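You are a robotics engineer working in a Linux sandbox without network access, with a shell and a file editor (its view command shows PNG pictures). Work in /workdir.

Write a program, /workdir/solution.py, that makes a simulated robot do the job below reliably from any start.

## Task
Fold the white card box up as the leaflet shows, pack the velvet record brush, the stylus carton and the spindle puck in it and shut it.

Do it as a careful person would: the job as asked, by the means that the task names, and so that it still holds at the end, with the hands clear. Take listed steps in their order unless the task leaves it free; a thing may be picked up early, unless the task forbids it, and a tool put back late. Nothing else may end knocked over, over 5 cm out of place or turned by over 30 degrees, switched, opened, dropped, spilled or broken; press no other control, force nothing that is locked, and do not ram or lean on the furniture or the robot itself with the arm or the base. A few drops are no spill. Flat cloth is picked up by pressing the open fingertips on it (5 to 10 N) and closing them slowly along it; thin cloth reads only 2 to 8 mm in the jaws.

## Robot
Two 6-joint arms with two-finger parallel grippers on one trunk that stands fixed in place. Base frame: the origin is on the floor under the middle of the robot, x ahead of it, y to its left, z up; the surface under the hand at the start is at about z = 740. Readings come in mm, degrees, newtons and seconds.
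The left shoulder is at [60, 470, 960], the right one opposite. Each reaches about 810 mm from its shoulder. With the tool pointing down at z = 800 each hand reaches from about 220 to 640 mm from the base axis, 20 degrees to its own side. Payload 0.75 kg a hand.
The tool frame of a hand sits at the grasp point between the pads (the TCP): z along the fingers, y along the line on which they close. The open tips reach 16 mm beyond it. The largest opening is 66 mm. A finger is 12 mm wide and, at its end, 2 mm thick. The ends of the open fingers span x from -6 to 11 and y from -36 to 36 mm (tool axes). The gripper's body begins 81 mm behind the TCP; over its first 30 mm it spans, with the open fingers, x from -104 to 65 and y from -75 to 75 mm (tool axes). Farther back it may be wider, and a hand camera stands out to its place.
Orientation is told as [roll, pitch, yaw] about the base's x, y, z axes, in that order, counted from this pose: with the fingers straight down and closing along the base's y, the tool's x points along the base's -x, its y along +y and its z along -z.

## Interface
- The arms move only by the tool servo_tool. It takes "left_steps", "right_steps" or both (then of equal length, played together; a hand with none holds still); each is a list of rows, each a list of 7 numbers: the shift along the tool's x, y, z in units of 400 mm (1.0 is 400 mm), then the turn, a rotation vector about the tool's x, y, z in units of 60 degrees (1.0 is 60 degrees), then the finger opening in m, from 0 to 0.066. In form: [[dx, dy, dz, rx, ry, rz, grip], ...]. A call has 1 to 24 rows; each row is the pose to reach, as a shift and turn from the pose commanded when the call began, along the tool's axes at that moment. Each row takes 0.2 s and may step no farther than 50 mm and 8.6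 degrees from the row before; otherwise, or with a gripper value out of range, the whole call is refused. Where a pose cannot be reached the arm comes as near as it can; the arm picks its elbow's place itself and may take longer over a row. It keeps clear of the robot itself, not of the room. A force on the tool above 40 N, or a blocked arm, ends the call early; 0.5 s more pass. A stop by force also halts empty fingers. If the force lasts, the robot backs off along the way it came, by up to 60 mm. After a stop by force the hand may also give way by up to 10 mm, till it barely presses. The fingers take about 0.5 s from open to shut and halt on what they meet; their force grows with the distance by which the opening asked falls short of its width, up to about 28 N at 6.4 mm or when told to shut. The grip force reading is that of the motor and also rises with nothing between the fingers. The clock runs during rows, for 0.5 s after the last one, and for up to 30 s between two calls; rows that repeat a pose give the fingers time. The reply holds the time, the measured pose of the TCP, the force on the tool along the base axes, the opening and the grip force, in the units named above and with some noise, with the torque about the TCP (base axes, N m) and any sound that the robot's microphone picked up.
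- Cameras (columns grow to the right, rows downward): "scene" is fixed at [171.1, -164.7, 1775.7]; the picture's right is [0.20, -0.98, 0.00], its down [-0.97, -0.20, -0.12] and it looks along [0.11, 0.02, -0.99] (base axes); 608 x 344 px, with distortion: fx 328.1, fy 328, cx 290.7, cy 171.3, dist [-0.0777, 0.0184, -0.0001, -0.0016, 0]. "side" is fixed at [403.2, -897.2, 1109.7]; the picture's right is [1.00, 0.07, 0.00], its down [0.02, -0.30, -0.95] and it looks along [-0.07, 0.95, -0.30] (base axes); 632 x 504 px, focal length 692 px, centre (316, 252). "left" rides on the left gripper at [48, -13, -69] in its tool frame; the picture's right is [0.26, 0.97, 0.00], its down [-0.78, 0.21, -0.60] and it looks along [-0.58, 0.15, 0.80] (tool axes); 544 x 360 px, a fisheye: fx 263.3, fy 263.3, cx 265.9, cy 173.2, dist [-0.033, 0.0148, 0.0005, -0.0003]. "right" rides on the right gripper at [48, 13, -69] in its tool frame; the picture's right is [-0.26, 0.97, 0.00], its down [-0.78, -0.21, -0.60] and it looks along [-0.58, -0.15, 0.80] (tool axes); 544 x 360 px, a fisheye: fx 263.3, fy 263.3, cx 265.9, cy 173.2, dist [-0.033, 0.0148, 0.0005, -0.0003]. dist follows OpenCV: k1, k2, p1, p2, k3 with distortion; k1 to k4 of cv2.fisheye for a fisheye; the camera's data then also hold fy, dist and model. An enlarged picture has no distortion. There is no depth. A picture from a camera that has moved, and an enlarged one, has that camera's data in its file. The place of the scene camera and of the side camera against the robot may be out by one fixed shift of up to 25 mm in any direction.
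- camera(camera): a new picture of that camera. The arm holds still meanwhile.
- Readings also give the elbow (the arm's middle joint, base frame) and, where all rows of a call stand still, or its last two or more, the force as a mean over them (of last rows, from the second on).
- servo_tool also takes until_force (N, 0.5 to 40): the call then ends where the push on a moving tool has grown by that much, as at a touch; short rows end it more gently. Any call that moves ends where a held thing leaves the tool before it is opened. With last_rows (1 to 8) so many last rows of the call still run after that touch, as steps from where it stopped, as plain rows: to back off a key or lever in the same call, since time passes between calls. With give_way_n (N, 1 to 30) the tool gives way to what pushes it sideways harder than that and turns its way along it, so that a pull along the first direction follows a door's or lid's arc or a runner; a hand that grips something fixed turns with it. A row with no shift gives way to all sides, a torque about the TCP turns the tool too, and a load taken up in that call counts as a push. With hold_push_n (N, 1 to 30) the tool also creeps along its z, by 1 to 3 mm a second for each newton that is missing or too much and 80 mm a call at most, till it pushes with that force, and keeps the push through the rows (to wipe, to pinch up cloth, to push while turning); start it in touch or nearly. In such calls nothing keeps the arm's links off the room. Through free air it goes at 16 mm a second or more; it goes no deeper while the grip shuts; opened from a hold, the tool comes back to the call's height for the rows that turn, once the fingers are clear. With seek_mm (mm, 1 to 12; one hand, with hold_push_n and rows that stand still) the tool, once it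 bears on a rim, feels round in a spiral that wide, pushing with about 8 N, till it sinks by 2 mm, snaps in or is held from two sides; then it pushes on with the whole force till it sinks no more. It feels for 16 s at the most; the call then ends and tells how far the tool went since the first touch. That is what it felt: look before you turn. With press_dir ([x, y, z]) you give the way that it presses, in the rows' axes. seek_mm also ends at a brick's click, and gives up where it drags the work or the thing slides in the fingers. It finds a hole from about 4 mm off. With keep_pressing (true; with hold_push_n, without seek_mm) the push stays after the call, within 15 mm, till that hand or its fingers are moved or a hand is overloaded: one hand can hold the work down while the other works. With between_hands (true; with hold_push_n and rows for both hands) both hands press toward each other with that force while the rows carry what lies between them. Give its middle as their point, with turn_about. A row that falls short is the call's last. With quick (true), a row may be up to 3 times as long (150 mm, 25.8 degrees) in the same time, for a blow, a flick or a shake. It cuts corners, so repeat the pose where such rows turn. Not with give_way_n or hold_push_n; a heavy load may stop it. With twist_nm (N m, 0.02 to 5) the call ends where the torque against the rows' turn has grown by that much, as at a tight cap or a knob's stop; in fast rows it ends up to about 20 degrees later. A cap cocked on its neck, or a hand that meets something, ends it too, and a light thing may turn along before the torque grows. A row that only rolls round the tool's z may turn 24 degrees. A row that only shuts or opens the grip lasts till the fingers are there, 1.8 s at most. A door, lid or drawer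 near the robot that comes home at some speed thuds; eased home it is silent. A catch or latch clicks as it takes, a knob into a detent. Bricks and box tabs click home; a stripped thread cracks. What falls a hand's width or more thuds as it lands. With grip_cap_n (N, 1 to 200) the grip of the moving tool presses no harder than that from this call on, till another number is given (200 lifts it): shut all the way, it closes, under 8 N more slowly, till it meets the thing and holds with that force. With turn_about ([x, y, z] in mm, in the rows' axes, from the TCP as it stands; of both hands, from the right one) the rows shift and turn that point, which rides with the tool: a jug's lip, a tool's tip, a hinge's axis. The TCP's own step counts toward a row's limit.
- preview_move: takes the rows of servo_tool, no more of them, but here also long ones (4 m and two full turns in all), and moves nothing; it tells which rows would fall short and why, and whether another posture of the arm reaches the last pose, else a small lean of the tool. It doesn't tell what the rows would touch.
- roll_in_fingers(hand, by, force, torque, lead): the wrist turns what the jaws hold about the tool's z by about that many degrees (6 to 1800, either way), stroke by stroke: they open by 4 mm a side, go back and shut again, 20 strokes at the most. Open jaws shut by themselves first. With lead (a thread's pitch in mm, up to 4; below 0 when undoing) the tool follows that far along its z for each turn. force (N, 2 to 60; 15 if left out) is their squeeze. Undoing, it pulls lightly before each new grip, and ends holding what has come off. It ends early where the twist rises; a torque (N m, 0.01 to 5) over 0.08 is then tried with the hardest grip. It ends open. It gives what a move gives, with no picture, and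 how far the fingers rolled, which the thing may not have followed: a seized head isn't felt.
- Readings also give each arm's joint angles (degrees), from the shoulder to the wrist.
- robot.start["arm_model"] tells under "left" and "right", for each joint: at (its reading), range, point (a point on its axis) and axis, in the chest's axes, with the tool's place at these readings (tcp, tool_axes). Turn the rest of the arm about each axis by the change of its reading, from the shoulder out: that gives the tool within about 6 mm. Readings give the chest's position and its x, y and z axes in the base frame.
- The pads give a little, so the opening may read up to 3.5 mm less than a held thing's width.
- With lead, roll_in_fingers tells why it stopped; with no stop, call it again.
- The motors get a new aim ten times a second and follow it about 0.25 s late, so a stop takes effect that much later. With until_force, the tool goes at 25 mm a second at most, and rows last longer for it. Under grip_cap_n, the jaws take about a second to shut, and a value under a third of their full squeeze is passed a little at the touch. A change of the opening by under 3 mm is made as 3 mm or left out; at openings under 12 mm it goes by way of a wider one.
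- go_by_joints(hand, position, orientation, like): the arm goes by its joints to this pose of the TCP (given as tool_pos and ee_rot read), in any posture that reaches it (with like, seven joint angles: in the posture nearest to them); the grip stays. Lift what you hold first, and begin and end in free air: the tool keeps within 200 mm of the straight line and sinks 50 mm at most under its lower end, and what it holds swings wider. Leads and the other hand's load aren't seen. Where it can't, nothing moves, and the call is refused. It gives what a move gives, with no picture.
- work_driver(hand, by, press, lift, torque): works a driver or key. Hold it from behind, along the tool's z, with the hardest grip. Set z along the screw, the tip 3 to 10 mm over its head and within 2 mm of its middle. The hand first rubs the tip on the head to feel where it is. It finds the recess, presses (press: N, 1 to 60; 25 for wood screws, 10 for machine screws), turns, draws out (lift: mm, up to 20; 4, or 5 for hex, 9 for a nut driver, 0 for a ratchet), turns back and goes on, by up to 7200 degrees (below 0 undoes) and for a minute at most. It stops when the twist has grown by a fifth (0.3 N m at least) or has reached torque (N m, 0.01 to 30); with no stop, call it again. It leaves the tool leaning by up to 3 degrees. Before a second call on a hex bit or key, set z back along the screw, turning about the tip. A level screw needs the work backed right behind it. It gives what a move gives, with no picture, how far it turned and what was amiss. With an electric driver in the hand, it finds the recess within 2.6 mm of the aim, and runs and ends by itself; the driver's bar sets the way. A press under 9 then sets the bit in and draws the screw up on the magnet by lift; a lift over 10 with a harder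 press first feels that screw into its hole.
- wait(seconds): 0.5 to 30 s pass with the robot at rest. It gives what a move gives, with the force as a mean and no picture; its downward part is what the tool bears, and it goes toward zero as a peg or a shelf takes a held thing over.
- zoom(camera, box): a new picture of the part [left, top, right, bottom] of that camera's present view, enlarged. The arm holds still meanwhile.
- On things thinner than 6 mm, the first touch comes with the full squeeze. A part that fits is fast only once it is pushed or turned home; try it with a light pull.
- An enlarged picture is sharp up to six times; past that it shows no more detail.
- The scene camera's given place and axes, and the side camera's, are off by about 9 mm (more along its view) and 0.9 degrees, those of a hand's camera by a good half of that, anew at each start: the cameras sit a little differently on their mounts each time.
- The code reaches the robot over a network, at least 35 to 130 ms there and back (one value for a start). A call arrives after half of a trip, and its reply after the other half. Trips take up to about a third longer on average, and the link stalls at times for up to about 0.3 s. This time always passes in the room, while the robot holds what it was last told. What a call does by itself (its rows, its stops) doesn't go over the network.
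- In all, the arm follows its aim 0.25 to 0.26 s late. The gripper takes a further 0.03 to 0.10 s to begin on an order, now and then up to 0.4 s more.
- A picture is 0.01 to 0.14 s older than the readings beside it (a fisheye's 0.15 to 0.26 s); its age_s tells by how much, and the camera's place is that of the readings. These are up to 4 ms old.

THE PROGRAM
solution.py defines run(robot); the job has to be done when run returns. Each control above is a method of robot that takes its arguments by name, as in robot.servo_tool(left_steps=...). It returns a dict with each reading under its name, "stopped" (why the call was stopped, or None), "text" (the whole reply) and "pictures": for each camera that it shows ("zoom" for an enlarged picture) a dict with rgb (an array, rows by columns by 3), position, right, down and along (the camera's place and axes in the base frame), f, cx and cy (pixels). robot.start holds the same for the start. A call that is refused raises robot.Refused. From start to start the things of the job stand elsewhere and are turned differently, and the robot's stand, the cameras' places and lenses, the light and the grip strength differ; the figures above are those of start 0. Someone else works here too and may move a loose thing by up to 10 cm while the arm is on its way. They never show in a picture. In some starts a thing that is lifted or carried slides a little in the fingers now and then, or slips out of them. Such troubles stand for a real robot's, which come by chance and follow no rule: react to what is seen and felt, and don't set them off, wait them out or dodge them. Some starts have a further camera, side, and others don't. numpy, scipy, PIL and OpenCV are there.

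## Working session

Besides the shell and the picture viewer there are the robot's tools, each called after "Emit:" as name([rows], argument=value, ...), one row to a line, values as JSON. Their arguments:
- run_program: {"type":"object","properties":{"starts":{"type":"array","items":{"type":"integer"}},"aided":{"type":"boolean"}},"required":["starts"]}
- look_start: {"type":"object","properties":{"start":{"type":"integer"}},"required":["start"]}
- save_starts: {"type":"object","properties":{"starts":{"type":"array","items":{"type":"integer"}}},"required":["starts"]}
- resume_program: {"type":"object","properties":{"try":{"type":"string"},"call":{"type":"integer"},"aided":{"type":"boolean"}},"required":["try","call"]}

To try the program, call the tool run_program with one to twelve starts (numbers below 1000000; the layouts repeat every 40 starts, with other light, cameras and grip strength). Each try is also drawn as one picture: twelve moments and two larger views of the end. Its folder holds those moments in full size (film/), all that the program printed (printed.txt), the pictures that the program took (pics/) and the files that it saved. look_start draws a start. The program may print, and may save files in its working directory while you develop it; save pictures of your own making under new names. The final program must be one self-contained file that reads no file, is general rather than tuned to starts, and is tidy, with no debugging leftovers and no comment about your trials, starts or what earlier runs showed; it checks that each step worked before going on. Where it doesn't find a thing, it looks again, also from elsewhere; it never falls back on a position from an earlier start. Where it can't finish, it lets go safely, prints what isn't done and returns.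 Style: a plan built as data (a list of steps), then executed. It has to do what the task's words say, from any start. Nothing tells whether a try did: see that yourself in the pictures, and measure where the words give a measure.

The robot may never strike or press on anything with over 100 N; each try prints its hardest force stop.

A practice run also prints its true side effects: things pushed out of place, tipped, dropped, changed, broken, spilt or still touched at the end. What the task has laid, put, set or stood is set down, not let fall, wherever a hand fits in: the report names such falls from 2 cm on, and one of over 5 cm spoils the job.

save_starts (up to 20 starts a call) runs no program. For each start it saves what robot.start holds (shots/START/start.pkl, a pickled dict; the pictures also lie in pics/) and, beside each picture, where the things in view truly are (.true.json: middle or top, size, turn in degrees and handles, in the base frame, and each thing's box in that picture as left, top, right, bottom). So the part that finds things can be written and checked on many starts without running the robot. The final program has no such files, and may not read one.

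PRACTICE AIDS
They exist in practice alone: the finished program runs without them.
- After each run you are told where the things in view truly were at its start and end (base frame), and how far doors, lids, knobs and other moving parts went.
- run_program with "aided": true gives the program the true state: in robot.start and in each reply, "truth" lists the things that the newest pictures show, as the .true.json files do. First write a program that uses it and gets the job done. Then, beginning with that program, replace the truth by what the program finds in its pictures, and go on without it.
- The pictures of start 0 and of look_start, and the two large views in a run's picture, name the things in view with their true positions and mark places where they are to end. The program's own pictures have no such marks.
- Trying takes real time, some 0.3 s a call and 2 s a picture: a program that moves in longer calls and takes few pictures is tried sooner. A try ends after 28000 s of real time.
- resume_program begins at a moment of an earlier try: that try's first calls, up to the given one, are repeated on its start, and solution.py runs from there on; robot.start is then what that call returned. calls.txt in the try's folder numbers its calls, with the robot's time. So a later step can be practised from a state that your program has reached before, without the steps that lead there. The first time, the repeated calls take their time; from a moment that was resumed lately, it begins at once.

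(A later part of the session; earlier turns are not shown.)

```bash
cd /workdir && cat src/a_head.py src/d_eye.py
```

```text
"""Folds the white card box, packs the brush, the carton and the puck into it and shuts it.

Lengths are in mm, angles in degrees and forces in newtons. The box frame has its origin on the table
under the middle of the box's floor, x toward the right side wall and y toward the lid.
"""
import re
from collections import Counter
from contextlib import suppress
from copy import deepcopy
from dataclasses import dataclass, replace
from functools import cached_property
from itertools import product

import cv2
import numpy as np
from scipy.linalg import block_diag
from scipy.spatial.transform import Rotation

HANDS = ("left", "right")
TABLE = 740.0
X, Y, Z = np.eye(3)


class Trouble(Exception):
    """A step that could not be done."""


class NoGrip(Trouble):
    """An item that lies where the fingers cannot take it."""


# ---------------------------------------------------------------- geometry

def unit(v):
    v = np.asarray(v, float)
    return v / (np.linalg.norm(v, axis=-1, keepdims=True) + 1e-12)


def cosd(a):
    return np.cos(np.radians(a))


def sind(a):
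    return np.sin(np.radians(a))


def wrap(a, period=360.0):
    return (a + period / 2) % period - period / 2


def Rx(a):
    c, s = cosd(a), sind(a)
    return np.array([[1, 0, 0], [0, c, -s], [0, s, c]])


def Ry(a):
    c, s = cosd(a), sind(a)
    return np.array([[c, 0, s], [0, 1, 0], [-s, 0, c]])


def Rz(a):
    c, s = cosd(a), sind(a)
    return np.array([[c, -s, 0], [s, c, 0], [0, 0, 1]])


def turn(vector):
    """Rotation matrix of a rotation vector in degrees."""
    return cv2.Rodrigues(np.radians(np.asarray(vector, float)))[0]


def turn_of(R):
    """Rotation vector, in degrees, of a rotation matrix."""
    return np.degrees(Rotation.from_matrix(R).as_rotvec())


@dataclass
class Frame:
    origin: np.ndarray
    axes: np.ndarray

    def __call__(self, *point):
        """Base coordinates of a point, or of an array of points, given in this frame."""
        return np.asarray(point[0] if len(point) == 1 else point, float) @ self.axes.T + self.origin

    def local(self, point):
        return (np.asarray(point, float) - self.origin) @ self.axes

    def child(self, origin, axes):
        return Frame(self(origin), self.axes @ axes)


def on_table(x, y, yaw):
    return Frame(np.array([x, y, TABLE]), Rz(yaw))


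# ---------------------------------------------------------------- pictures

def sample(image, pixels, outside=np.nan):
    """Values of an image at an array of pixel positions."""
    flat = np.asarray(pixels, np.float32).reshape(-1, 2)
    rows = np.resize(flat, (len(flat) // 1024 + 1, 1024, 2))
    values = cv2.remap(image, rows, None, cv2.INTER_LINEAR, borderValue=(outside,) * 4)
    return values.reshape(-1, *image.shape[2:])[:len(flat)].reshape(*pixels.shape[:-1], *image.shape[2:])


def blurred(image, sigma):
    return cv2.GaussianBlur(image, (0, 0), sigma)


def disc(size):
    return cv2.getStructuringElement(cv2.MORPH_ELLIPSE, (size, size))


class View:
    """A picture with its camera; q are the joint readings of the arm that carries the camera, if one does."""

    def __init__(self, camera, picture, q=None):
        self.camera, self.lens, self.q = camera, picture, q
        axes = np.array([picture[key] for key in ("right", "down", "along")], float).T
        self.told = Frame(np.array(picture["position"], float), Rotation.from_matrix(axes).as_matrix())
        self.frame = self.told
        self.rgb = picture["rgb"].astype(np.float32)
        pale = blurred(np.maximum(1.5 * self.rgb[..., 2] - 0.5 * self.rgb[..., 0], 0), 0.6)
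        white = np.percentile(pale, 98)
        self.pale = pale / white
        dark = (blurred(self.rgb.max(2), 1) < (0.27 + 0.17 * self.near_fingers()) * white).astype(np.uint8)
        self.hidden = cv2.dilate(cv2.morphologyEx(dark, cv2.MORPH_OPEN, disc(9)), disc(7)).astype(np.float32)
        self.slopes = {}

    def near_fingers(self):
        """The part of the picture in which the open fingers of the camera's own hand may lie."""
        mask = np.zeros(self.rgb.shape[:2], np.uint8)
        for side in (1, -1) * (self.q is not None):
            finger = [TIP + [x, side * (WIDE / 2 + y), -back] for back in range(0, 80, 4)
                      for x in np.linspace(-5 - 0.58 * back, 5 + 0.31 * back, 5) for y in (0, 0.2 * back, 1.3 + 0.45 * back)]
            pixels = self.pixels(forward(self.camera, self.q)(finger))
            cv2.fillConvexPoly(mask, cv2.convexHull(pixels[pixels[:, 0] > -999].astype(np.int32)), 1)
        return cv2.dilate(mask, disc(45))

    def pixels(self, points):
        """Where points of the base frame lie in the picture."""
        lens, local = self.lens, self.frame.local(points)
        across, depth = local[..., :2], local[..., 2:]
        radius = np.linalg.norm(across, axis=-1, keepdims=True) + 1e-9
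        off_axis = np.arctan2(radius, depth)
        if lens.get("model") == "fisheye":
            flat = across / radius * off_axis * np.polyval([*lens["dist"][::-1], 1], off_axis ** 2)
        else:
            flat = across / np.maximum(depth, 1)
            if lens.get("model"):
                k1, k2, p1, p2, k3 = lens["dist"]
                r2 = (flat ** 2).sum(-1, keepdims=True)
                flat = flat * (np.polyval([k3, k2, k1, 1], r2) + 2 * flat @ [[p2], [p1]]) + r2 * [p2, p1]
        pixels = flat * [lens["f"], lens.get("fy", lens["f"])] + [lens["cx"], lens["cy"]]
        return np.where(off_axis < 1.15, pixels, -1e3)

    def shows(self, pixels):
        """Whether the picture shows anything but the black gripper at these pixels."""
        return sample(self.hidden, pixels, 1.0) < 0.1

    def sees(self, points):
        """Whether points are hidden neither by the gripper nor by the robot's plate."""
        rise = self.frame.origin - points
        passes = [points[..., 0] + rise[..., 0] * np.clip((z - points[..., 2]) / rise[..., 2], 0, 1)
                  for z in (PLATE_BOTTOM, PLATE_TOP)]
        return self.shows(self.pixels(points)) & (np.minimum(*passes) > PLATE_FRONT + 6)

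    def past_fingers(self, points):
        """Whether the lines of sight to all these points pass the open fingers of the camera's own hand."""
        if self.q is None:
            return True
        tool, rays = forward(self.camera, self.q), unit(points - self.frame.origin) @ self.frame.axes @ self.told.axes.T
        sight = self.told.origin + np.vstack([rays * far for far in range(45, 110, 6)])
        return Aim(tool(TIP), tool.axes, WIDE).gap(sight) > 0

    def agreement(self, pixels, normals, sigma):
        """How well the picture darkens along the normals at these pixels, from -1 to 1."""
        if sigma not in self.slopes:
            smooth = blurred(np.sqrt(self.pale), sigma)
            slope = -np.dstack(np.gradient(smooth)[::-1]) * sigma
            slope /= np.linalg.norm(slope, axis=2, keepdims=True) + 0.04
            self.slopes[sigma] = (slope * (blurred(self.hidden, sigma / 2) < 0.3)[..., None]).astype(np.float32)
        along = (sample(self.slopes[sigma], pixels, 0.0) * normals).sum(-1)
        return along * abs(along)

    def nearest_edges(self, pixels, normals, window):
        """How far along each normal the nearest clear step from white to dark lies, and whether one does."""
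        steps = np.arange(-window - 2, window + 2.1, 0.5)
        line = pixels[:, None] + normals[:, None] * steps[:, None]
        aside = normals[:, None, ::-1] * [1.7, -1.7]
        profile = sum(sample(self.pale, line + aside * k) for k in (-1, 0, 1)) / 3
        drop = np.nan_to_num(profile[:, :-4] - profile[:, 4:])
        steps, rows = steps[2:-2], np.arange(len(pixels))
        best = (drop * np.exp(-0.4 * (steps / window) ** 2))[:, 1:-1].argmax(1) + 1
        for _ in range(2):
            best = np.clip(best + np.argmax([drop[rows, best + k] for k in (-1, 0, 1)], 0) - 1, 1, len(steps) - 2)
        before, peak, after = (drop[rows, best + k] for k in (-1, 0, 1))
        offset = steps[best] + 0.25 * np.clip((before - after) / np.minimum(before - 2 * peak + after, -1e-4), -1, 1)
        found = (peak >= np.maximum(before, after)) & (peak > 0.03 + 0.12 * np.nan_to_num(profile[rows, best]))
        return offset, found & self.shows(pixels + normals * offset[:, None])


class Rims:
    """Points on the rims of some panels that a view should show as steps from white to dark."""

    def __init__(self, view, box, names=PANELS):
        panel = np.concatenate([[name] * len(SOLIDS[name].rims) for name in names])
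        points = np.vstack([box.panel(name)(SOLIDS[name].rims[:, :3]) for name in names])
        along = np.vstack([SOLIDS[name].rims[:, 3:6] @ box.panel(name).axes.T for name in names])
        doubt = np.concatenate([SOLIDS[name].rims[:, 6] for name in names])
        eye = view.frame.origin
        rays, far = unit(points - eye), np.linalg.norm(points - eye, axis=1)
        aside = unit(np.cross(rays, along))
        keep = np.flatnonzero(view.sees(points) & (abs((rays * along).sum(1)) < 0.95))
        fan = rays[keep] + aside[keep] * np.array([0, -2.2, -0.9, 0.9, 2.2])[:, None, None] / view.lens["f"]
        meets, white = (a.reshape(5, -1) for a in box.strike(eye, fan.reshape(-1, 3)))
        way = 1.0 * (white[1] & white[2] & ~white[3]) - (white[4] & white[3] & ~white[2])
        clear = (way != 0) & (meets[0] > far[keep] - 2)
        keep, way = keep[clear], way[clear]
        self.panel, self.points, self.doubt = panel[keep], points[keep], doubt[keep]
        self.pixels = view.pixels(self.points)
        normals = unit(view.pixels(self.points + along[keep]) - self.pixels)[:, ::-1] * [1, -1]
        darker = view.pixels(self.points + aside[keep] * way[:, None]) - self.pixels
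        self.normals = normals * np.sign((normals * darker).sum(1, keepdims=True))


def screws(axes, points):
    """Motions, as (shift of the origin, turn), of turns by one degree about axes through points."""
    axes = np.radians(np.atleast_2d(axes))
    return np.c_[np.cross(points, axes), axes]


def slides(axes):
    return np.c_[axes, np.zeros_like(axes)]


class Tracker:
    """One Kalman filter for the errors of the joints and cameras, the place of the box and its folds."""

    SLOT = {"left": np.arange(12), "right": np.arange(12, 24), "scene": np.arange(24, 30),
            "place": np.arange(30, 33), **{name: np.array([33 + i]) for i, name in enumerate(CREASES)}}
    JITTER = np.array([0.4, 0.4, 0.4, 0.12, 0.12, 0.12])    # what the calibration leaves in each picture

    def __init__(self):
        arm = [1.2, 1.2, 1.5, 2.2, 2.2, 2.2, 3, 3, 3, 0.45, 0.45, 0.45]
        self.state = np.zeros(33 + len(CREASES))
        self.doubt = np.diag(np.r_[arm, arm, [16] * 3, [0.8] * 3, 300, 300, 90, [0.2] * len(CREASES)] ** 2)

    @property
    def box(self):
        return Box(self.state[self.SLOT["place"]], {name: self.state[self.SLOT[name][0]] for name in CREASES})

    def offsets(self, hand):
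        return self.state[self.SLOT[hand][:6]]

    def spread(self, name):
        return np.sqrt(self.doubt.diagonal()[self.SLOT[name]])

    def expect(self, name, value, spread):
        """Forget what was known of the place or of a crease, and expect this instead."""
        slot = self.SLOT[name]
        self.state[slot] = value
        self.doubt[slot, :] = self.doubt[:, slot] = 0
        self.doubt[slot, slot] = np.square(spread)

    def loosen(self, name, spread):
        self.doubt[self.SLOT[name], self.SLOT[name]] += np.square(spread)

    def touch(self, hand, q, offset, height):
        """Learn from a point of the tool that bears on a surface of known height."""
        position, axes, pivots, pivot_axes = chain(hand, q + self.offsets(hand))
        point, slope = position + axes @ offset, np.zeros(len(self.state))
        slope[self.SLOT[hand][:6]] = np.radians(np.cross(pivot_axes, point - pivots))[:, 2]
        gain = self.doubt @ slope / (slope @ self.doubt @ slope + 0.7 ** 2)
        self.state += gain * (height - point[2])
        self.doubt -= np.outer(gain, slope @ self.doubt)

    def aim_view(self, view, jitter=0.0):
        """Give the view its corrected camera. Returns how each of its errors would move that camera."""
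        errors = self.state[self.SLOT[view.camera]]
        camera, axes, joints = view.told, np.eye(3), np.zeros((0, 6))
        if view.camera in HANDS:
            read = forward(view.camera, view.q)
            position, axes, pivots, pivot_axes = chain(view.camera, view.q + errors[:6])
            camera = Frame(position, axes).child(read.local(camera.origin), read.axes.T @ camera.axes)
            joints = screws(pivot_axes, pivots)
        mount = errors[-6:] + jitter
        view.frame = Frame(camera.origin + axes @ mount[:3], turn(axes @ mount[3:]) @ camera.axes)
        return np.vstack([joints, slides(axes.T), screws(axes.T, view.frame.origin)])

    def hunt(self, views, reach, swing, step, names=PANELS):
        """Look for the box within a reach and a swing of its place, and expect it where it fits best."""
        box = self.box
        shifts = np.arange(-(reach // step), reach // step + 1) * step
        shifts = np.array(list(product(shifts, shifts, [0])), float)
        yaws = np.arange(-(swing // (step / 3)), swing // (step / 3) + 1) * step / 3
        score = np.zeros((len(yaws), len(shifts)))
        for view in views:
            self.aim_view(view)
            for i, yaw in enumerate(yaws):
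                rims = Rims(view, box.moved(box.place + [0, 0, yaw]), names)
                if len(rims.points):
                    scale = view.lens["f"] / np.median(np.linalg.norm(rims.points - view.frame.origin, axis=1))
                    few = slice(None, None, 2)
                    score[i] += view.agreement(view.pixels(rims.points[few] + shifts[:, None]), rims.normals[few],
                                               round(max(0.55 * step * scale, 1.2), 1)).sum(1)
        i, j = np.unravel_index(score.argmax(), score.shape)
        self.expect("place", box.place + [*shifts[j, :2], yaws[i]], [step + 2, step + 2, step / 3 + 1])

    def scan(self, views, ranges):
        """Try the angles of some creases together over their ranges, and expect those that fit best."""
        box, names = self.box, carried_by(*ranges)
        for view in views:
            self.aim_view(view)

        def folds(angles):
            """The two creases round the narrow wall top cannot be told apart, and are tried as one."""
            folds = dict(zip(ranges, angles))
            return {**folds, "inner wall": folds["wall top"]} if "wall top" in folds else folds

        def score(angles, names, cell=1):
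            """How much edge the panels explain; the rims within one cell of a picture count as one."""
            total = 0.0
            for view in views:
                rims = Rims(view, box.folded(folds(angles)), names)
                _, cells, counts = np.unique((rims.pixels // cell) @ [1, 4096], return_inverse=True, return_counts=True)
                total += ((view.agreement(rims.pixels, rims.normals, 1.5) - 0.12) / counts[cells]).sum()
            return total

        step = 2.0 if len(ranges) == 1 else 3.0
        grid = product(*(np.arange(low, high + 1, step / (1 + (name == "wall top"))) for name, (low, high) in ranges.items()))
        rivals = []
        for angles in sorted(grid, key=lambda angles: -score(angles, names)):
            if len(rivals) < 5 and all(abs(np.subtract(angles, rival)).max() > 14 for rival in rivals):
                rivals.append(angles)
        rivals.append([np.clip(box.angle[name], *limits) for name, limits in ranges.items()])
        for name, angle in folds(max(rivals, key=lambda angles: score(angles, PANELS, 8))).items():
            self.expect(name, angle, 4.0)

    def fit(self, views, windows=(7, 4, 3, 3)):
        """Fit the model to the edges in the views. Returns the rim points in view and which of them fit."""
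        n, count = len(self.state), len(views)
        prior = np.r_[self.state, np.zeros(6 * count)]
        known = block_diag(np.linalg.inv(self.doubt), np.diag(np.tile(self.JITTER ** -2, count)))
        state = prior.copy()
        for window in windows:
            box, parts = self.box, []
            for k, view in enumerate(views):
                own = n + 6 * k + np.arange(6)
                motions = self.aim_view(view, state[own])
                rims = Rims(view, box)
                offset, found = view.nearest_edges(rims.pixels, rims.normals, window)
                pull = np.stack([((view.pixels(rims.points + axis) - rims.pixels) * rims.normals).sum(1)
                                 for axis in np.eye(3)], 1)
                wrench = np.c_[pull, np.cross(rims.points, pull)]
                slope = np.zeros((len(offset), len(state)))
                slope[:, self.SLOT[view.camera]] = -wrench @ motions.T
                slope[:, own] = -wrench @ motions[-6:].T
                slope[:, self.SLOT["place"]] = wrench @ np.vstack([slides([X, Y]), screws(Z, box.frame.origin)]).T
                for name in CREASES:
                    crease, moves = box.crease(name), np.isin(rims.panel, carried_by(name))
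                    slope[:, self.SLOT[name]] = wrench @ screws(-crease.axes[:, 1], crease.origin).T * moves[:, None]
                noise = np.hypot(0.4, rims.doubt * np.linalg.norm(pull, axis=1))
                parts.append((slope, offset, noise, found, rims.panel))
            slope, offset, noise, found, panel = map(np.concatenate, zip(*parts))
            change, scale = np.zeros(len(state)), np.maximum(1.5 * noise, window / 3.5)
            for k in range(5):
                misfit = offset - slope @ change
                weight = found / (1 + (misfit / scale / (1 if k else 3)) ** 2) ** 2 / (1.6 * scale) ** 2
                total = known + slope.T @ (slope * weight[:, None])
                change = np.linalg.solve(total, slope.T @ (weight * offset) - known @ (state - prior))
            state += change
            self.state = state[:n].copy()
        self.doubt = np.linalg.inv(total)[:n, :n]
        return panel, found & (abs(misfit) < 2.5 * noise)
```

```bash
cd /workdir && cat src/b_arm.py | sed -n 1,175p; cat dev/t19.py; cat dev/off.py; cat dev/dbg.py; cat mk.sh; cat dev/go.py 2>/dev/null | head -60
```

```text
# ---------------------------------------------------------------- the arms

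SHOULDER = {"left": np.array([60.0, 470, 960]), "right": np.array([60.0, -470, 960])}
JOINT_SIGN = {"left": np.array([-1.0, 1, 1, -1, 1, -1]), "right": np.ones(6)}
UPPER_ARM, FOREARM, WRIST, ELBOW_BEND = 305.9, 300.0, 199.7, 11.2
JOINT_RANGE = np.array([[-175, 175], [-104, 70], [2, 178], [-175, 175], [-105, 126], [-175, 175.0]])
STIFFNESS = np.array([2.6, 4, 6, 2.7, 2.4, 2])      # N m per degree
DOWN = np.diag([-1.0, 1, -1])                       # the tool at roll, pitch and yaw zero
FLANGE = Ry(90)
TIP = np.array([3.5, 0, 17])                        # middle of the fingers' ends, tool frame
TIP_HALF_WIDTH = 5.0
WIDE = 66.0
REACH = 598.0                                       # of the wrist from the shoulder
MOST_LEAN = 75.5                                    # of the upper arm
PLATE_FRONT, PLATE_BOTTOM, PLATE_TOP = 180.0, 783.0, 833.0      # the plate that carries the arms
HAND_BODY = np.array([(x, side * y, z) for side in (1, -1) for x, y, z in
                      [(20, 75, -81), (-20, 75, -81), (-104, 30, -81), (-125, 30, -130), (68, 30, -62)]], float)


def chain(hand, q):
    """Tool position, tool axes, and a point and the axis of each joint."""
    q = np.asarray(q, float) * JOINT_SIGN[hand]
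    shoulder = SHOULDER[hand]
    upper = Rz(q[0]) @ Ry(q[1] + ELBOW_BEND)
    elbow = shoulder + upper[:, 2] * UPPER_ARM
    fore = upper @ Ry(q[2] - ELBOW_BEND - 90)
    wrist = elbow + fore[:, 0] * FOREARM
    rolled = fore @ Rx(q[3])
    bent = rolled @ Ry(q[4])
    R = bent @ Rx(q[5]) @ FLANGE
    points = np.array([shoulder, shoulder, elbow, wrist, wrist, wrist])
    axes = np.array([Z, upper[:, 1], upper[:, 1], fore[:, 0], rolled[:, 1], bent[:, 0]])
    return wrist + R[:, 2] * WRIST, R, points, axes * JOINT_SIGN[hand][:, None]


def forward(hand, q):
    return Frame(*chain(hand, q)[:2])


def arm_lean(w):
    """How far the upper arm leans forward when the wrist lies at w from the shoulder."""
    d = np.linalg.norm(w, axis=-1)
    return np.degrees(np.arccos(w[..., 2] / d)
                      - np.arccos(np.minimum((UPPER_ARM ** 2 + d * d - FOREARM ** 2) / (2 * UPPER_ARM * d), 1)))


def inverse(hand, position, R, flipped=False):
    """Joint angles, elbow up, that bring the tool to this pose, or None."""
    w = position - R[:, 2] * WRIST - SHOULDER[hand]
    d = np.linalg.norm(w)
    if not 60 < d < UPPER_ARM + FOREARM - 1:
        return None
    waist, lean = np.degrees(np.arctan2(w[1], w[0])), arm_lean(w)
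    bend = 180 - np.degrees(np.arccos((UPPER_ARM ** 2 + FOREARM ** 2 - d * d) / (2 * UPPER_ARM * FOREARM)))
    M = (Rz(waist) @ Ry(lean + bend - 90)).T @ R @ FLANGE.T
    s = -1 if flipped else 1
    wrist = np.degrees([np.arctan2(s * M[1, 0], -s * M[2, 0]), s * np.arccos(np.clip(M[0, 0], -1, 1)),
                        np.arctan2(s * M[0, 1], s * M[0, 2])])
    return np.r_[waist, lean - ELBOW_BEND, bend + ELBOW_BEND, wrist] * JOINT_SIGN[hand]


def joint_torques(hand, q, point, force):
    """Torques (N m) with which the joints exert a force at a point."""
    _, _, points, axes = chain(hand, q)
    return np.cross(axes, point - points) @ force / 1000


def own_weight(hand, q):
    """Torques (N m) that the arm's weight puts on its joints."""
    _, R, points, axes = chain(hand, q)
    shoulder, elbow, wrist = points[1:4]
    torques = np.zeros(6)
    for at, mass, joints in (((shoulder + elbow) / 2, 0.8, 2), ((elbow + wrist) / 2, 0.7, 3),
                             (wrist + R[:, 2] * 80, 0.9, 6)):
        torques[:joints] -= 9.81e-3 * mass * np.cross(axes, at - points)[:joints, 2]
    return torques


class Slack:
    """How far each soft joint trails its command, by friction and by sag; learnt from free moves."""

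    def __init__(self):
        self.terms = np.array([[0.16, 0, 0, 0], [0.55, 0.095, -0.19, 0], [0.25, 0.08, -0.13, 0],
                               [0.2, 0.1, -0.3, 0], [0.26, 0.1, -0.35, 0], [0.18, 0, 0, 0]])
        spread = np.array([[0.04, 0, 0, 0.03], [0.1, 0.015, 0.02, 0.1], [0.07, 0.015, 0.08, 0.15],
                           [0.03, 0.05, 0.1, 0.03], [0.04, 0.05, 0.1, 0.04], [0.03, 0, 0, 0.02]])
        self.doubt = [np.diag(row ** 2) for row in spread]

    @staticmethod
    def causes(way, weight, load):
        return np.c_[way, way * abs(load), weight, np.ones(6)]

    def __call__(self, way, weight, load):
        return (self.terms * self.causes(way, weight, load)).sum(1)

    def learn(self, joints, way, weight, trail):
        causes = self.causes(way, weight, weight)
        for j in joints:
            gain = self.doubt[j] @ causes[j] / (causes[j] @ self.doubt[j] @ causes[j] + 0.2 ** 2)
            self.terms[j] += gain * np.clip(trail[j] - self.terms[j] @ causes[j], -0.8, 0.8)
            self.doubt[j] -= np.outer(gain, causes[j] @ self.doubt[j])


@dataclass
class Aim:
    """Where a hand is to be.

    point is where the end of one finger (finger: +1 or -1 along the tool's y) or the middle between
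    them (0) is to lie, corner which of its corners (+1 or -1 along the tool's x; 0: its middle).
    span is the distance between the fingers, grip the opening asked for, push the force to exert.
    """
    point: np.ndarray
    axes: np.ndarray
    span: float = 0.0
    finger: float = 0.0
    corner: float = 0.0
    grip: float = None
    push: tuple = (0.0, 0.0, 0.0)

    @property
    def offset(self):
        return TIP + [self.corner * TIP_HALF_WIDTH, self.finger * self.span / 2, 0]

    @property
    def tool(self):
        return Frame(self.point - self.axes @ self.offset, self.axes)

    @property
    def wrist(self):
        return self.tool(0, 0, -WRIST)

    @property
    def opening(self):
        return self.span if self.grip is None else self.grip

    @property
    def hull(self):
        """The outermost points of the hand."""
        tips = [TIP + [0, side * (self.span / 2 + 1.3), 0] for side in (1, -1)]
        return self.tool(np.vstack([tips, HAND_BODY]))

    def gap(self, points):
        """How far the nearest of some points lies outside the hand."""
        x, y, z = self.tool.local(points).T
        y, back = abs(y), TIP[2] - z
        fingers = [-back, back - 98, self.span / 2 - y, 0.9 * (y - self.span / 2 - 1.3 - 0.45 * back),
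                   x - np.minimum(8.5 + 0.31 * back, 28), np.maximum(-1.5 - 0.58 * back, -38) - x]
        rail = [98 - back, y - 75, abs(x) - 30]
        block = [98 - back, y - 45, x - 65, -125 - x]
        camera = [72 - back, y - 35, abs(x - 50) - 22]
        return min(np.max(part, axis=0).min(initial=999) for part in (fingers, rail, block, camera))

    def moved(self, shift, **changes):
        return replace(self, point=self.point + shift, **changes)

    def seen_as(self, other):
        """The same pose, told by the point of the hand that the other aim uses."""
        same = replace(self, finger=other.finger, corner=other.corner)
        return replace(same, point=self.tool(same.offset))

    def toward(self, other, t):
        start = self.seen_as(other)

        def mix(a, b):
            return np.asarray(a) * (1 - t) + np.asarray(b) * t

        return replace(other, point=mix(start.point, other.point), span=mix(self.span, other.span),
                       axes=self.axes @ turn(turn_of(self.axes.T @ other.axes) * t),
                       grip=mix(self.opening, other.opening), push=mix(self.push, other.push))


class Arm:
    """One arm: its readings, its calibration and what it was last told."""

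# item finding on a run's take_stock picture: python3 dev/t19.py RUN n
import sys; RUN=sys.argv[1]; N=int(sys.argv[2]); sys.argv=sys.argv[:1]
exec(open('dev/rp.py').read())
r=[r for r in pickle.load(open(sorted(glob.glob('runs/'+RUN+'*/rec.pkl'))[-1],'rb')) if r['n']==N][0]
T,V=replay(r); v=V[0]; T.aim_view(v); room=Room(v,T.box); print('near',room.near,'right',room.right)
im=np.clip(room.chart.rgb[:,:,::-1],0,255).astype(np.uint8).copy()
im[abs(room.gap)<3.1]=(0,0,255); im[int((room.near-150)/3)]=(0,255,0); im[:,int((room.right+600)/3)]=(0,255,0)
for it in make_items(): print(it.name,it.find(v,room,(440,-170),380),r['truth'].get(it.name.split()[-1]))
grid([cv2.resize(v.rgb[:,:,::-1].astype(np.uint8),None,fx=1.5,fy=1.5),cv2.resize(im[::-1,::-1],None,fx=2,fy=2)],2)
# offline helpers
import glob,pickle,json,time,sys
for f in sorted(glob.glob('src/*.py')): exec(open(f).read())
np.set_printoptions(precision=2,suppress=True,linewidth=200)
def overlay(T,view,box=None,scale=2,win=3):
    box=box or T.box; r=Rims(view,box); o=cv2.resize(np.clip(view.rgb,0,255).astype(np.uint8)[:,:,::-1],None,fx=scale,fy=scale)
    off,found=view.nearest_edges(r.pixels,r.normals,win)
    for p,d,f in zip(r.pixels,off,found): cv2.circle(o,tuple(map(int,(p+.5)*scale)),1,(0,200,0) if f and abs(d)<1.3 else (0,0,255),-1)
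    return o
def grid(I,cols,out='pics/a.png'):
    H=max(i.shape[0] for i in I); W=max(i.shape[1] for i in I); I=[cv2.copyMakeBorder(i,0,H-i.shape[0],0,W-i.shape[1],0) for i in I]
    while len(I)%cols: I.append(I[0]*0)
    cv2.imwrite(out,np.vstack([np.hstack(I[k:k+cols]) for k in range(0,len(I),cols)]))
def qof(r,h): return Arm(h,r).q
def loadpic(f):
    d=json.load(open(f+'.json')); d=d.get('camera',d) if isinstance(d.get('camera'),dict) else d
    d['rgb']=cv2.imread(f+'.png')[:,:,::-1].copy(); return d
def q_from_cam(h,pic):
    s=1 if h=='left' else -1
    M=Rotation.from_matrix(np.array([[s*.256,-.7756,-.577],[.9667,s*.2054,s*.153],[0,-.5968,.8024]])).as_matrix()
    R=np.array([pic[k] for k in('right','down','along')]).T@M.T; R=Rotation.from_matrix(R).as_matrix()
    return inverse(h,np.array(pic['position'])-R@[47.8,-s*12.8,-69.2],R)

# ======== DEV ========
import builtins, pickle, json, time, io, sys, base64, zlib
np.set_printoptions(precision=1,suppress=True,linewidth=200)
def print(*a,**k):
    with open('log.txt','a') as f: builtins.print(*a,**k,file=f)
SHORT={'right side':'RS','left side':'LS','right front ear':'RFE','left front ear':'LFE','right back ear':'RBE','left back ear':'LBE','front wall':'FW','wall top':'WT','inner wall':'IW','back wall':'BW','lid':'LID','right lid wing':'RW','left lid wing':'LW','lid flap':'FL'}
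LONG={'RW':'right wing','LW':'left wing','FL':'flap',**{v:k for k,v in SHORT.items() if v not in('RW','LW','FL')}}
ABBR={v:k for k,v in LONG.items()}
TRUTH={}; SHOWN={}; G=dict(job=None,t=0,rec=[],keep=True)
def tru(r):
    for t in r.get('truth',[]):
        n=t['name'].replace('white card box ','')
        if n in SHORT: TRUTH[SHORT[n]]=t['now']
        elif n=='white card box': TRUTH['box']=tuple(int(v) for v in (*t['centre'],t['yaw'],t['tilt']))
        elif 'centre' in t: TRUTH[n.split()[-1]]=tuple(int(v) for v in (*t['centre'],t['yaw'],t['tilt']))
def news():
    new={k:v for k,v in TRUTH.items() if (max(abs(np.subtract(v,SHOWN.get(k,0)))[:3])>1 if isinstance(v,tuple) else abs(v-SHOWN.get(k,0))>.9)}
    SHOWN.update(new); return ' '.join(f'{k}={v}'.replace(' ','') for k,v in new.items())
def caller():
    f=sys._getframe(2); o=[]
    while f and f.f_code.co_name not in('run','carry_out'):
        if f.f_code.co_name not in('play','move','move_both','fly','stay','g','w','<listcomp>','dev_play','split_play'): o.append(f'{f.f_code.co_name}:{f.f_lineno}')
        f=f.f_back
    return '<'.join(o[:2])
class Counted:
    def __init__(s,robot,n=0): s.r=robot; s.n=n; s.start=robot.start; s.Refused=robot.Refused
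    def __getattr__(s,k):
        if k in('r','n'): raise AttributeError(k)
        f=getattr(s.r,k)
        def g(**kw):
            out=f(**kw); s.n+=1; tru(out); G['t']=out.get('time_s',G['t'])
            for key in out:
                if key=='heard' or 'out of reach' in key or (key=='stopped' and out[key]): print('!!',key,str(out[key])[:200])
            return out
        return g
_play=Arms.play
def dev_play(s,paths,*a,**k):
    try: _play(s,paths,*a,**k)
    finally:
        F=G['job'].box.frame
        for h in paths:
            m=s[h]; n=m.now(m.aim); print(f"  {s.robot.n} {caller()} {h[0]}",F.local(n.point),'e',F.axes.T@(n.point-m.aim.point),'F',(F.axes.T@m.force).round().astype(int),f'o{m.opening}/{m.squeeze}',news())
Arms.play=dev_play
_match=Job.match
def dev_match(s,views,ranges,searches,*a):
    if G['keep']: G['rec'].append(dict(n=s.robot.n,state=s.tracker.state.copy(),doubt=s.tracker.doubt.copy(),views=[(v.camera,v.lens,v.q) for v in views],args=(ranges,searches,*a),truth=dict(TRUTH)))
    ok=_match(s,views,ranges,searches,*a); b=s.box; T=s.tracker
    o=f"* {s.robot.n} {caller()} {'+'.join(v.camera[0] for v in views)} {'ok' if ok else 'FAIL'} {G['fit']} at {b.place}"
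    if 'box' in TRUTH: o+=f" d{b.place-np.array(TRUTH['box'])[[0,1,3]]}"
    for n in CREASES:
        t=TRUTH.get(ABBR[n],b.angle[n])
        if any(n in g for g in ranges) or abs(t-b.angle[n])>2: o+=f" {ABBR[n]}={b.angle[n]:.0f}({t-b.angle[n]:+.0f}~{T.spread(n)[0]:.1f})"
    print(o); return ok
Job.match=dev_match
_fit=Tracker.fit
def dev_fit(s,*a):
    p,ok=_fit(s,*a); G['fit']=f'{ok.sum()}/{len(ok)}'; return p,ok
Tracker.fit=dev_fit
class Pk(pickle.Pickler):
    def persistent_id(s,o):
        if isinstance(o,Counted): return 'robot'
        n=getattr(o,'__name__',None)
        if isinstance(n,str) and globals().get(n) is o: return n
def checkpoint(job,name):
    b=io.BytesIO(); room=job.room
    if room: room.chart.rgb=room.chart.points=room.chart.pale=room.chart.seen=None; room.gap=room.gap.round()
    Pk(b).dump((job,dict(TRUTH))); open(f'cp_{name}.pkl','wb').write(pickle.dumps(dict(n=job.robot.n,z=zlib.compress(b.getvalue()))))
def start(robot):
    tru(robot.start)
    if STATE is None: job=Job(Counted(robot))
    else:
        st=pickle.loads(base64.b64decode(STATE)); r=Counted(robot,st['n'])
        class Un(pickle.Unpickler):
            def persistent_load(s,k): return r if k=='robot' else globals()[k]
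        job,t=Un(io.BytesIO(zlib.decompress(st['z']))).load(); TRUTH.update(t); tru(robot.start); news()
    G['job']=job; return job
_notice=notice
def notice(job,item,view,*a):
    ok=_notice(job,item,view,*a); t=TRUTH.get(item.name.split()[-1]); p=item.place
    print(f"+ {job.robot.n} {caller()} {view.camera[0]} {item.name.split()[-1]}",(p,item.level,t and np.r_[p[:2]-t[:2],wrap(p[2]-t[3],180)]) if ok else 'not seen'); return ok
_best=best_station
_slide=slide
def slide(job,target): print('> slide',job.box.place,'->',target); _slide(job,target)
_cg=choose_grip
def choose_grip(*a):
    t=time.time(); g,tg=_cg(*a); print('> grip',g.item.name,g.turned,g.roll,g.pitch,g.item.place,'->',tg,f'{time.time()-t:.1f}s'); return g,tg
def dump(): pickle.dump(G['rec'],open('rec.pkl','wb'))
#!/bin/bash
# usage: [CP=runs/NNN*/cp_x.pkl] [LAST=5] mk.sh go  -> dev build
cd /workdir; cat src/*.py dev/dbg.py $(for n in "$@"; do echo dev/$n.py; done) > solution.py
echo "LAST=${LAST:-99}; STALE=${STALE:-0}" >> solution.py
if [ -n "$CP" ]; then f=$(ls $CP | tail -1); echo "STATE='$(base64 -w0 $f)'" >> solution.py; python3 -c "import pickle;print('$f call',pickle.load(open('$f','rb'))['n'])"; else echo "STATE=None" >> solution.py; fi
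python3 -m py_compile solution.py
import traceback
def run(robot):
    job=start(robot); first=G.get('first',0)
    try:
        if STATE is None: job.recover()
        elif STALE:
            job.arms.take(robot.start); job.robot.n=STALE
            for m in job.arms.arm.values(): m.aim=m.now(); m.halted(); m.rebase()
            job.recover(); job.look_again(PLAN[job.next].ranges)
        for i,step in enumerate(PLAN):
            if i<getattr(job,'next',0): continue
            if i>LAST: break
            print(f'#### {i} {step.title} call {job.robot.n} t={G["t"]}')
            ok=carry_out(job,step)
            if not ok: print('#### FAILED',i); break
            job.next=i+1; checkpoint(job,str(i))
        else:
            job.recover(); job.go_home(); job.arms.wait(5); job.shoot('scene'); print('#### ALL DONE',news(),TRUTH)
    except Exception: print(traceback.format_exc()[-1500:])
    finally: dump()
```

```bash
cd /workdir && sed -n 175,384p src/b_arm.py; cat dev/sub.py; cat dev/rp.py; ls runs | tail -20; ls runs/086_start49/pics | head -30
```

```text
    def __init__(self, hand, reply):
        self.hand = hand
        self.offsets = np.zeros(6)      # true joint angles less the readings
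        self.mount = np.zeros(6)        # shift and turn of the hand's camera from its nominal place
        self.slack = Slack()
        self.bias = np.zeros(6)         # what the slack misses at this place
        self.way = np.zeros(6)          # the way each joint last moved
        self.lead = np.zeros(6)         # how far the command runs ahead to exert a push
        self.adrift = True              # whether the commanded pose is known only roughly
        self.read(reply)
        self.aim, self.goal, self.sent = self.now(), self.q, self.q

    def read(self, reply):
        hand = self.hand
        coarse = np.array(reply[hand + "_joint angles"], float)[[0, 1, 3, 4, 5, 6]]
        R = Rotation.from_euler("xyz", reply[hand + "_ee_rot"], degrees=True).as_matrix() @ DOWN
        fine = inverse(hand, np.array(reply[hand + "_tool_pos"], float), R, coarse[4] < 0)
        self.q = coarse if fine is None or abs(fine - coarse).max() > 2 else fine
        self.force = np.array(reply[hand + "_wrist_force"], float)
        self.opening = reply[hand + "_opening"]
        self.squeeze = reply[hand + "_finger_force"]

    def halted(self):
        """Take it that the robot has told the arm to stay where it is."""
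        weight = own_weight(self.hand, self.q)
        self.sent, self.adrift = self.q + 0.7 * self.slack(np.zeros(6), weight, weight), True

    def rebase(self):
        """Take the measured pose as the aim."""
        self.goal = self.q.copy()
        self.lead, self.way, self.bias = np.zeros((3, 6))
        self.aim = replace(self.now(), grip=self.aim.opening)

    @property
    def tool(self):
        return forward(self.hand, self.q + self.offsets)

    def now(self, like=None):
        """The measured pose as an aim."""
        aim = Aim(self.tool(TIP), self.tool.axes, self.opening)
        return aim if like is None else aim.seen_as(like)

    def solve(self, aim):
        """Joint readings at which the hand is at the aim, or None."""
        q = inverse(self.hand, aim.tool.origin, aim.axes)
        if q is None:
            return None
        q = q - self.offsets
        return q if ((q > JOINT_RANGE[:, 0] + 4) & (q < JOINT_RANGE[:, 1] - 4)).all() else None

    def command(self, q, aim):
        """Joint angles to ask for so that the soft joints come to rest at q and exert the aim's push."""
        effort = joint_torques(self.hand, q + self.offsets, aim.point, np.asarray(aim.push))
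        lead, weight = effort / STIFFNESS, own_weight(self.hand, q)
        self.way = np.clip(self.way + (q + lead - self.goal - self.lead) / 0.12, -1, 1)
        self.goal, self.lead, self.aim = q, lead, aim
        return q + lead + self.slack(self.way, weight, weight - effort) - self.bias

    def adopt(self):
        """Take the place where the hand has come to rest as its aim, and leave the command as it is."""
        self.aim = replace(self.now(self.aim), span=self.aim.span, grip=self.aim.grip, push=self.aim.push)
        self.bias += self.q - self.goal
        self.goal = self.q.copy()

    def line(self, aims, step, swing, start=None):
        """Straight stretches through the aims, as (joint angles, aim) for each row."""
        path, last = [], start or self.aim
        for aim in aims:
            n = max(np.linalg.norm(aim.point - last.seen_as(aim).point) / step,
                    np.linalg.norm(turn_of(last.axes.T @ aim.axes)) / swing,
                    np.linalg.norm(np.subtract(aim.push, last.push)) / 6, abs(aim.span - last.span) / 14, 1)
            n = int(np.ceil(n - 1e-6))
            path += [last.toward(aim, i / n) for i in range(1, n)] + [aim]
            last = aim
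        path = [(self.solve(aim), aim) for aim in path]
        if any(q is None for q, _ in path):
            raise Trouble(f"the {self.hand} hand does not reach {aims[-1].point.round()}")
        return path

    def sweep(self, start, aim):
        """Like line(), but straight in the joints' angles."""
        first, last = self.solve(start), self.solve(aim)
        if first is None or last is None:
            raise Trouble(f"the {self.hand} hand does not reach {aim.point.round()}")
        n = int(np.ceil(max(abs(last - first) @ [1 / 4.5, 1 / 4.5, 1 / 7.5, 1 / 14, 1 / 14, 1 / 14], 1)))
        return [(first + (last - first) * i / n, aim) for i in range(1, n + 1)]

    def lifted(self, aim, height):
        """The aim raised to at least this height, and drawn in as far as the arm's reach asks."""
        aim = aim.moved(Z * max(height - aim.point[2], 0), push=np.zeros(3))
        wrist = aim.wrist - SHOULDER[self.hand]
        return aim.moved(-unit(wrist) * max(np.linalg.norm(wrist) - REACH - 2, 0))

    def rows(self, path):
        """Commanded joint angles and openings for a path, in steps that a row may take."""
        out, last = [], self.sent
        for q, aim in path:
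            q = self.command(q, aim)
            a, b = forward(self.hand, last), forward(self.hand, q)
            n = int(max(np.linalg.norm(b.origin - a.origin) / 42,
                        np.linalg.norm(turn_of(a.axes.T @ b.axes)) / 7.5)) + 1
            out += [(last + (q - last) * i / n, aim.opening) for i in range(1, n + 1)]
            last = q
        return out

    def steps(self, rows):
        """Rows as servo_tool takes them: shifts and turns from the pose last commanded."""
        start, steps = forward(self.hand, self.sent), []
        for self.sent, opening in rows:
            tool = forward(self.hand, self.sent)
            steps.append([*start.local(tool.origin) / 400, *turn_of(start.axes.T @ tool.axes) / 60,
                          np.clip(opening, 0, WIDE) / 1000])
        return np.array(steps).tolist()


class Arms:
    """Moves the two arms along aims."""

    def __init__(self, robot):
        self.robot = robot
        self.arm = {hand: Arm(hand, robot.start) for hand in HANDS}
        self.heard = ""

    def __getitem__(self, hand):
        return self.arm[hand]

    def take(self, reply):
        self.heard += str(reply.get("heard", ""))
        for arm in self.arm.values():
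            arm.read(reply)

    def wait(self, seconds):
        self.take(self.robot.wait(seconds=seconds))

    def anchor(self, hand):
        """Command an absolute pose close by, from which the relative rows can be reckoned."""
        arm = self.arm[hand]
        tool = forward(hand, arm.q)
        position = tool.origin + 4 * unit(SHOULDER[hand] - tool.origin)
        angles = Rotation.from_matrix(tool.axes @ DOWN).as_euler("xyz", degrees=True)
        self.take(self.robot.go_by_joints(hand=hand, position=position.tolist(), orientation=angles.tolist()))
        arm.rebase()
        arm.sent = inverse(hand, position, tool.axes, arm.q[4] < 0)
        arm.adrift = False

    def play(self, paths, rest=1, carrying=False, **options):
        """Run the hands' paths, stretched to the same length, and rest for some rows at their ends.

        The robot halts both hands when card slips from between the fingers; unless they carry something, they go on.
        """
        count = max(map(len, paths.values()))
        rows = {hand: self.arm[hand].rows([path[i * len(path) // count] for i in range(count)] + path[-1:] * rest)
                for hand, path in paths.items()}
        count, first, halts = max(map(len, rows.values())), 0, 0
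        while first < count:
            last = min(first + 24, count)
            steps = {hand + "_steps": self.arm[hand].steps([own[min(i, len(own) - 1)] for i in range(first, last)])
                     for hand, own in rows.items()}
            reply = self.robot.servo_tool(**steps, **options)
            self.take(reply)
            fault = reply["stopped"] or next((key for key in reply if "out of reach" in key), None)
            if not fault:
                first, options = last, {}
                continue
            slip = re.search(r"row (\d+).*left the tool", fault)
            halts += 1
            for hand, arm in self.arm.items():
                if any(arm.aim.push):
                    rows.setdefault(hand, [(arm.sent, arm.aim.opening)])
                arm.halted()
            if carrying or not slip or halts > 3:
                for arm in self.arm.values():
                    arm.rebase()
                raise Trouble(fault)
            first, options = max(first + int(slip[1]) - 2, 0), {}

    def move(self, hand, *aims, step=25.0, swing=6.0, **options):
        self.play({hand: self.arm[hand].line(aims, step, swing)}, **options)

    def move_both(self, aims, step, **options):
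        """Straight moves of the hands, each through its own aims, that begin and end together."""
        self.play({hand: self.arm[hand].line(own, step, 3.0) for hand, own in aims.items()}, **options)

    def stay(self, hand, rows=2, **options):
        arm = self.arm[hand]
        self.play({hand: [(arm.goal, arm.aim)]}, rows - 1, **options)

    def fly(self, hand, path):
        """A long move through free air, from which the joints' slack is learnt."""
        arm = self.arm[hand]
        arm.bias[:] = 0
        before = path[-2][0] if len(path) > 1 else arm.goal
        self.play({hand: path}, 2)
        if not arm.adrift:
            moving = np.flatnonzero(abs(arm.goal - before) > 0.12)
            arm.slack.learn(moving, arm.way, own_weight(hand, arm.q), arm.sent - arm.q)

    def settle(self, hand):
        """Nudge the joints if the hand has come to rest well off its aim."""
        arm = self.arm[hand]
        for _ in range(2):
            if np.linalg.norm((arm.tool(TIP) - arm.aim.tool(TIP)) * [1, 1, 0.7]) < 2.5:
                return
            error = arm.goal - arm.q
            off = abs(error) > [0.06, 0.06, 0.08, 0.15, 0.15, 0.3]
            arm.bias -= np.where(off, error, 0) * np.where(np.sign(error) != np.sign(arm.way), 0.5, 0.8)
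            arm.way = np.where(off, np.sign(error), arm.way)
            self.stay(hand)

def sub(f,a,b):
    f='/workdir/'+f; s=open(f).read(); assert s.count(a)==1,(f,a,s.count(a)); open(f,'w').write(s.replace(a,b))
# replay recorded looks: python3 dev/rp.py RUN n1,n2 -> overlays
exec(open('dev/off.py').read())
class R: start=pickle.load(open('shots/8/start.pkl','rb'))
ABBR={'right side':'RS','left side':'LS','right front ear':'RFE','left front ear':'LFE','right back ear':'RBE','left back ear':'LBE','front wall':'FW','wall top':'WT','inner wall':'IW','back wall':'BW','lid':'LID','right wing':'RW','left wing':'LW','flap':'FL'}
_fit=Tracker.fit
def fit(s,*a):
    global LAST; LAST=(s,*_fit(s,*a)); return LAST[1:]
Tracker.fit=fit
def replay(r,args=None):
    job=Job(R); job.tracker.state=r['state'].copy(); job.tracker.doubt=r['doubt'].copy(); V=[View(*v) for v in r['views']]; t=time.time()
    ok=job.match(V,*(args or r['args'])); T,p,f=LAST; b=T.box
    print(r['n'],ok,f'{f.sum()}/{len(f)} {time.time()-t:.1f}s',b.place,*[f"{ABBR[n]}={b.angle[n]:.0f}({r['truth'].get(ABBR[n],0)-b.angle[n]:+.0f},{f[p==n].sum()}/{(p==n).sum()})" for n in CREASES if abs(r['truth'].get(ABBR[n],0)-b.angle[n])>2 or f[p==n].sum()<.6*(p==n).sum()-2])
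    return T,V
if __name__=='__main__' and len(sys.argv)>2:
    rec=pickle.load(open(sorted(glob.glob('runs/'+sys.argv[1]+'*/rec.pkl'))[-1],'rb')); I=[]
    for r in rec:
        if sys.argv[2]=='all' or str(r['n']) in sys.argv[2].split(','):
            T,V=replay(r); I+=[overlay(T,v,scale=1) for v in V]
    grid(I[:12],min(len(I),3 if len(I)!=4 else 2))
083_start13
083_start16
083_start17
083_start3
083_start8
084_start13
085_start10
085_start13
085_start14
085_start15
085_start16
085_start8
086_start10
086_start16
086_start18
086_start19
086_start41
086_start44
086_start49
086_start52
000_left.json
000_left.png
000_right.json
000_right.png
000_scene.json
000_scene.png
000_side.json
000_side.png
008_scene.json
008_scene.png
012_left.json
012_left.png
018_left.json
018_left.png
022_left.json
022_left.png
031_left.json
031_left.png
035_left.json
035_left.png
039_left.json
039_left.png
046_right.json
046_right.png
050_right.json
050_right.png
054_right.json
054_right.png
058_right.json
058_right.png
```

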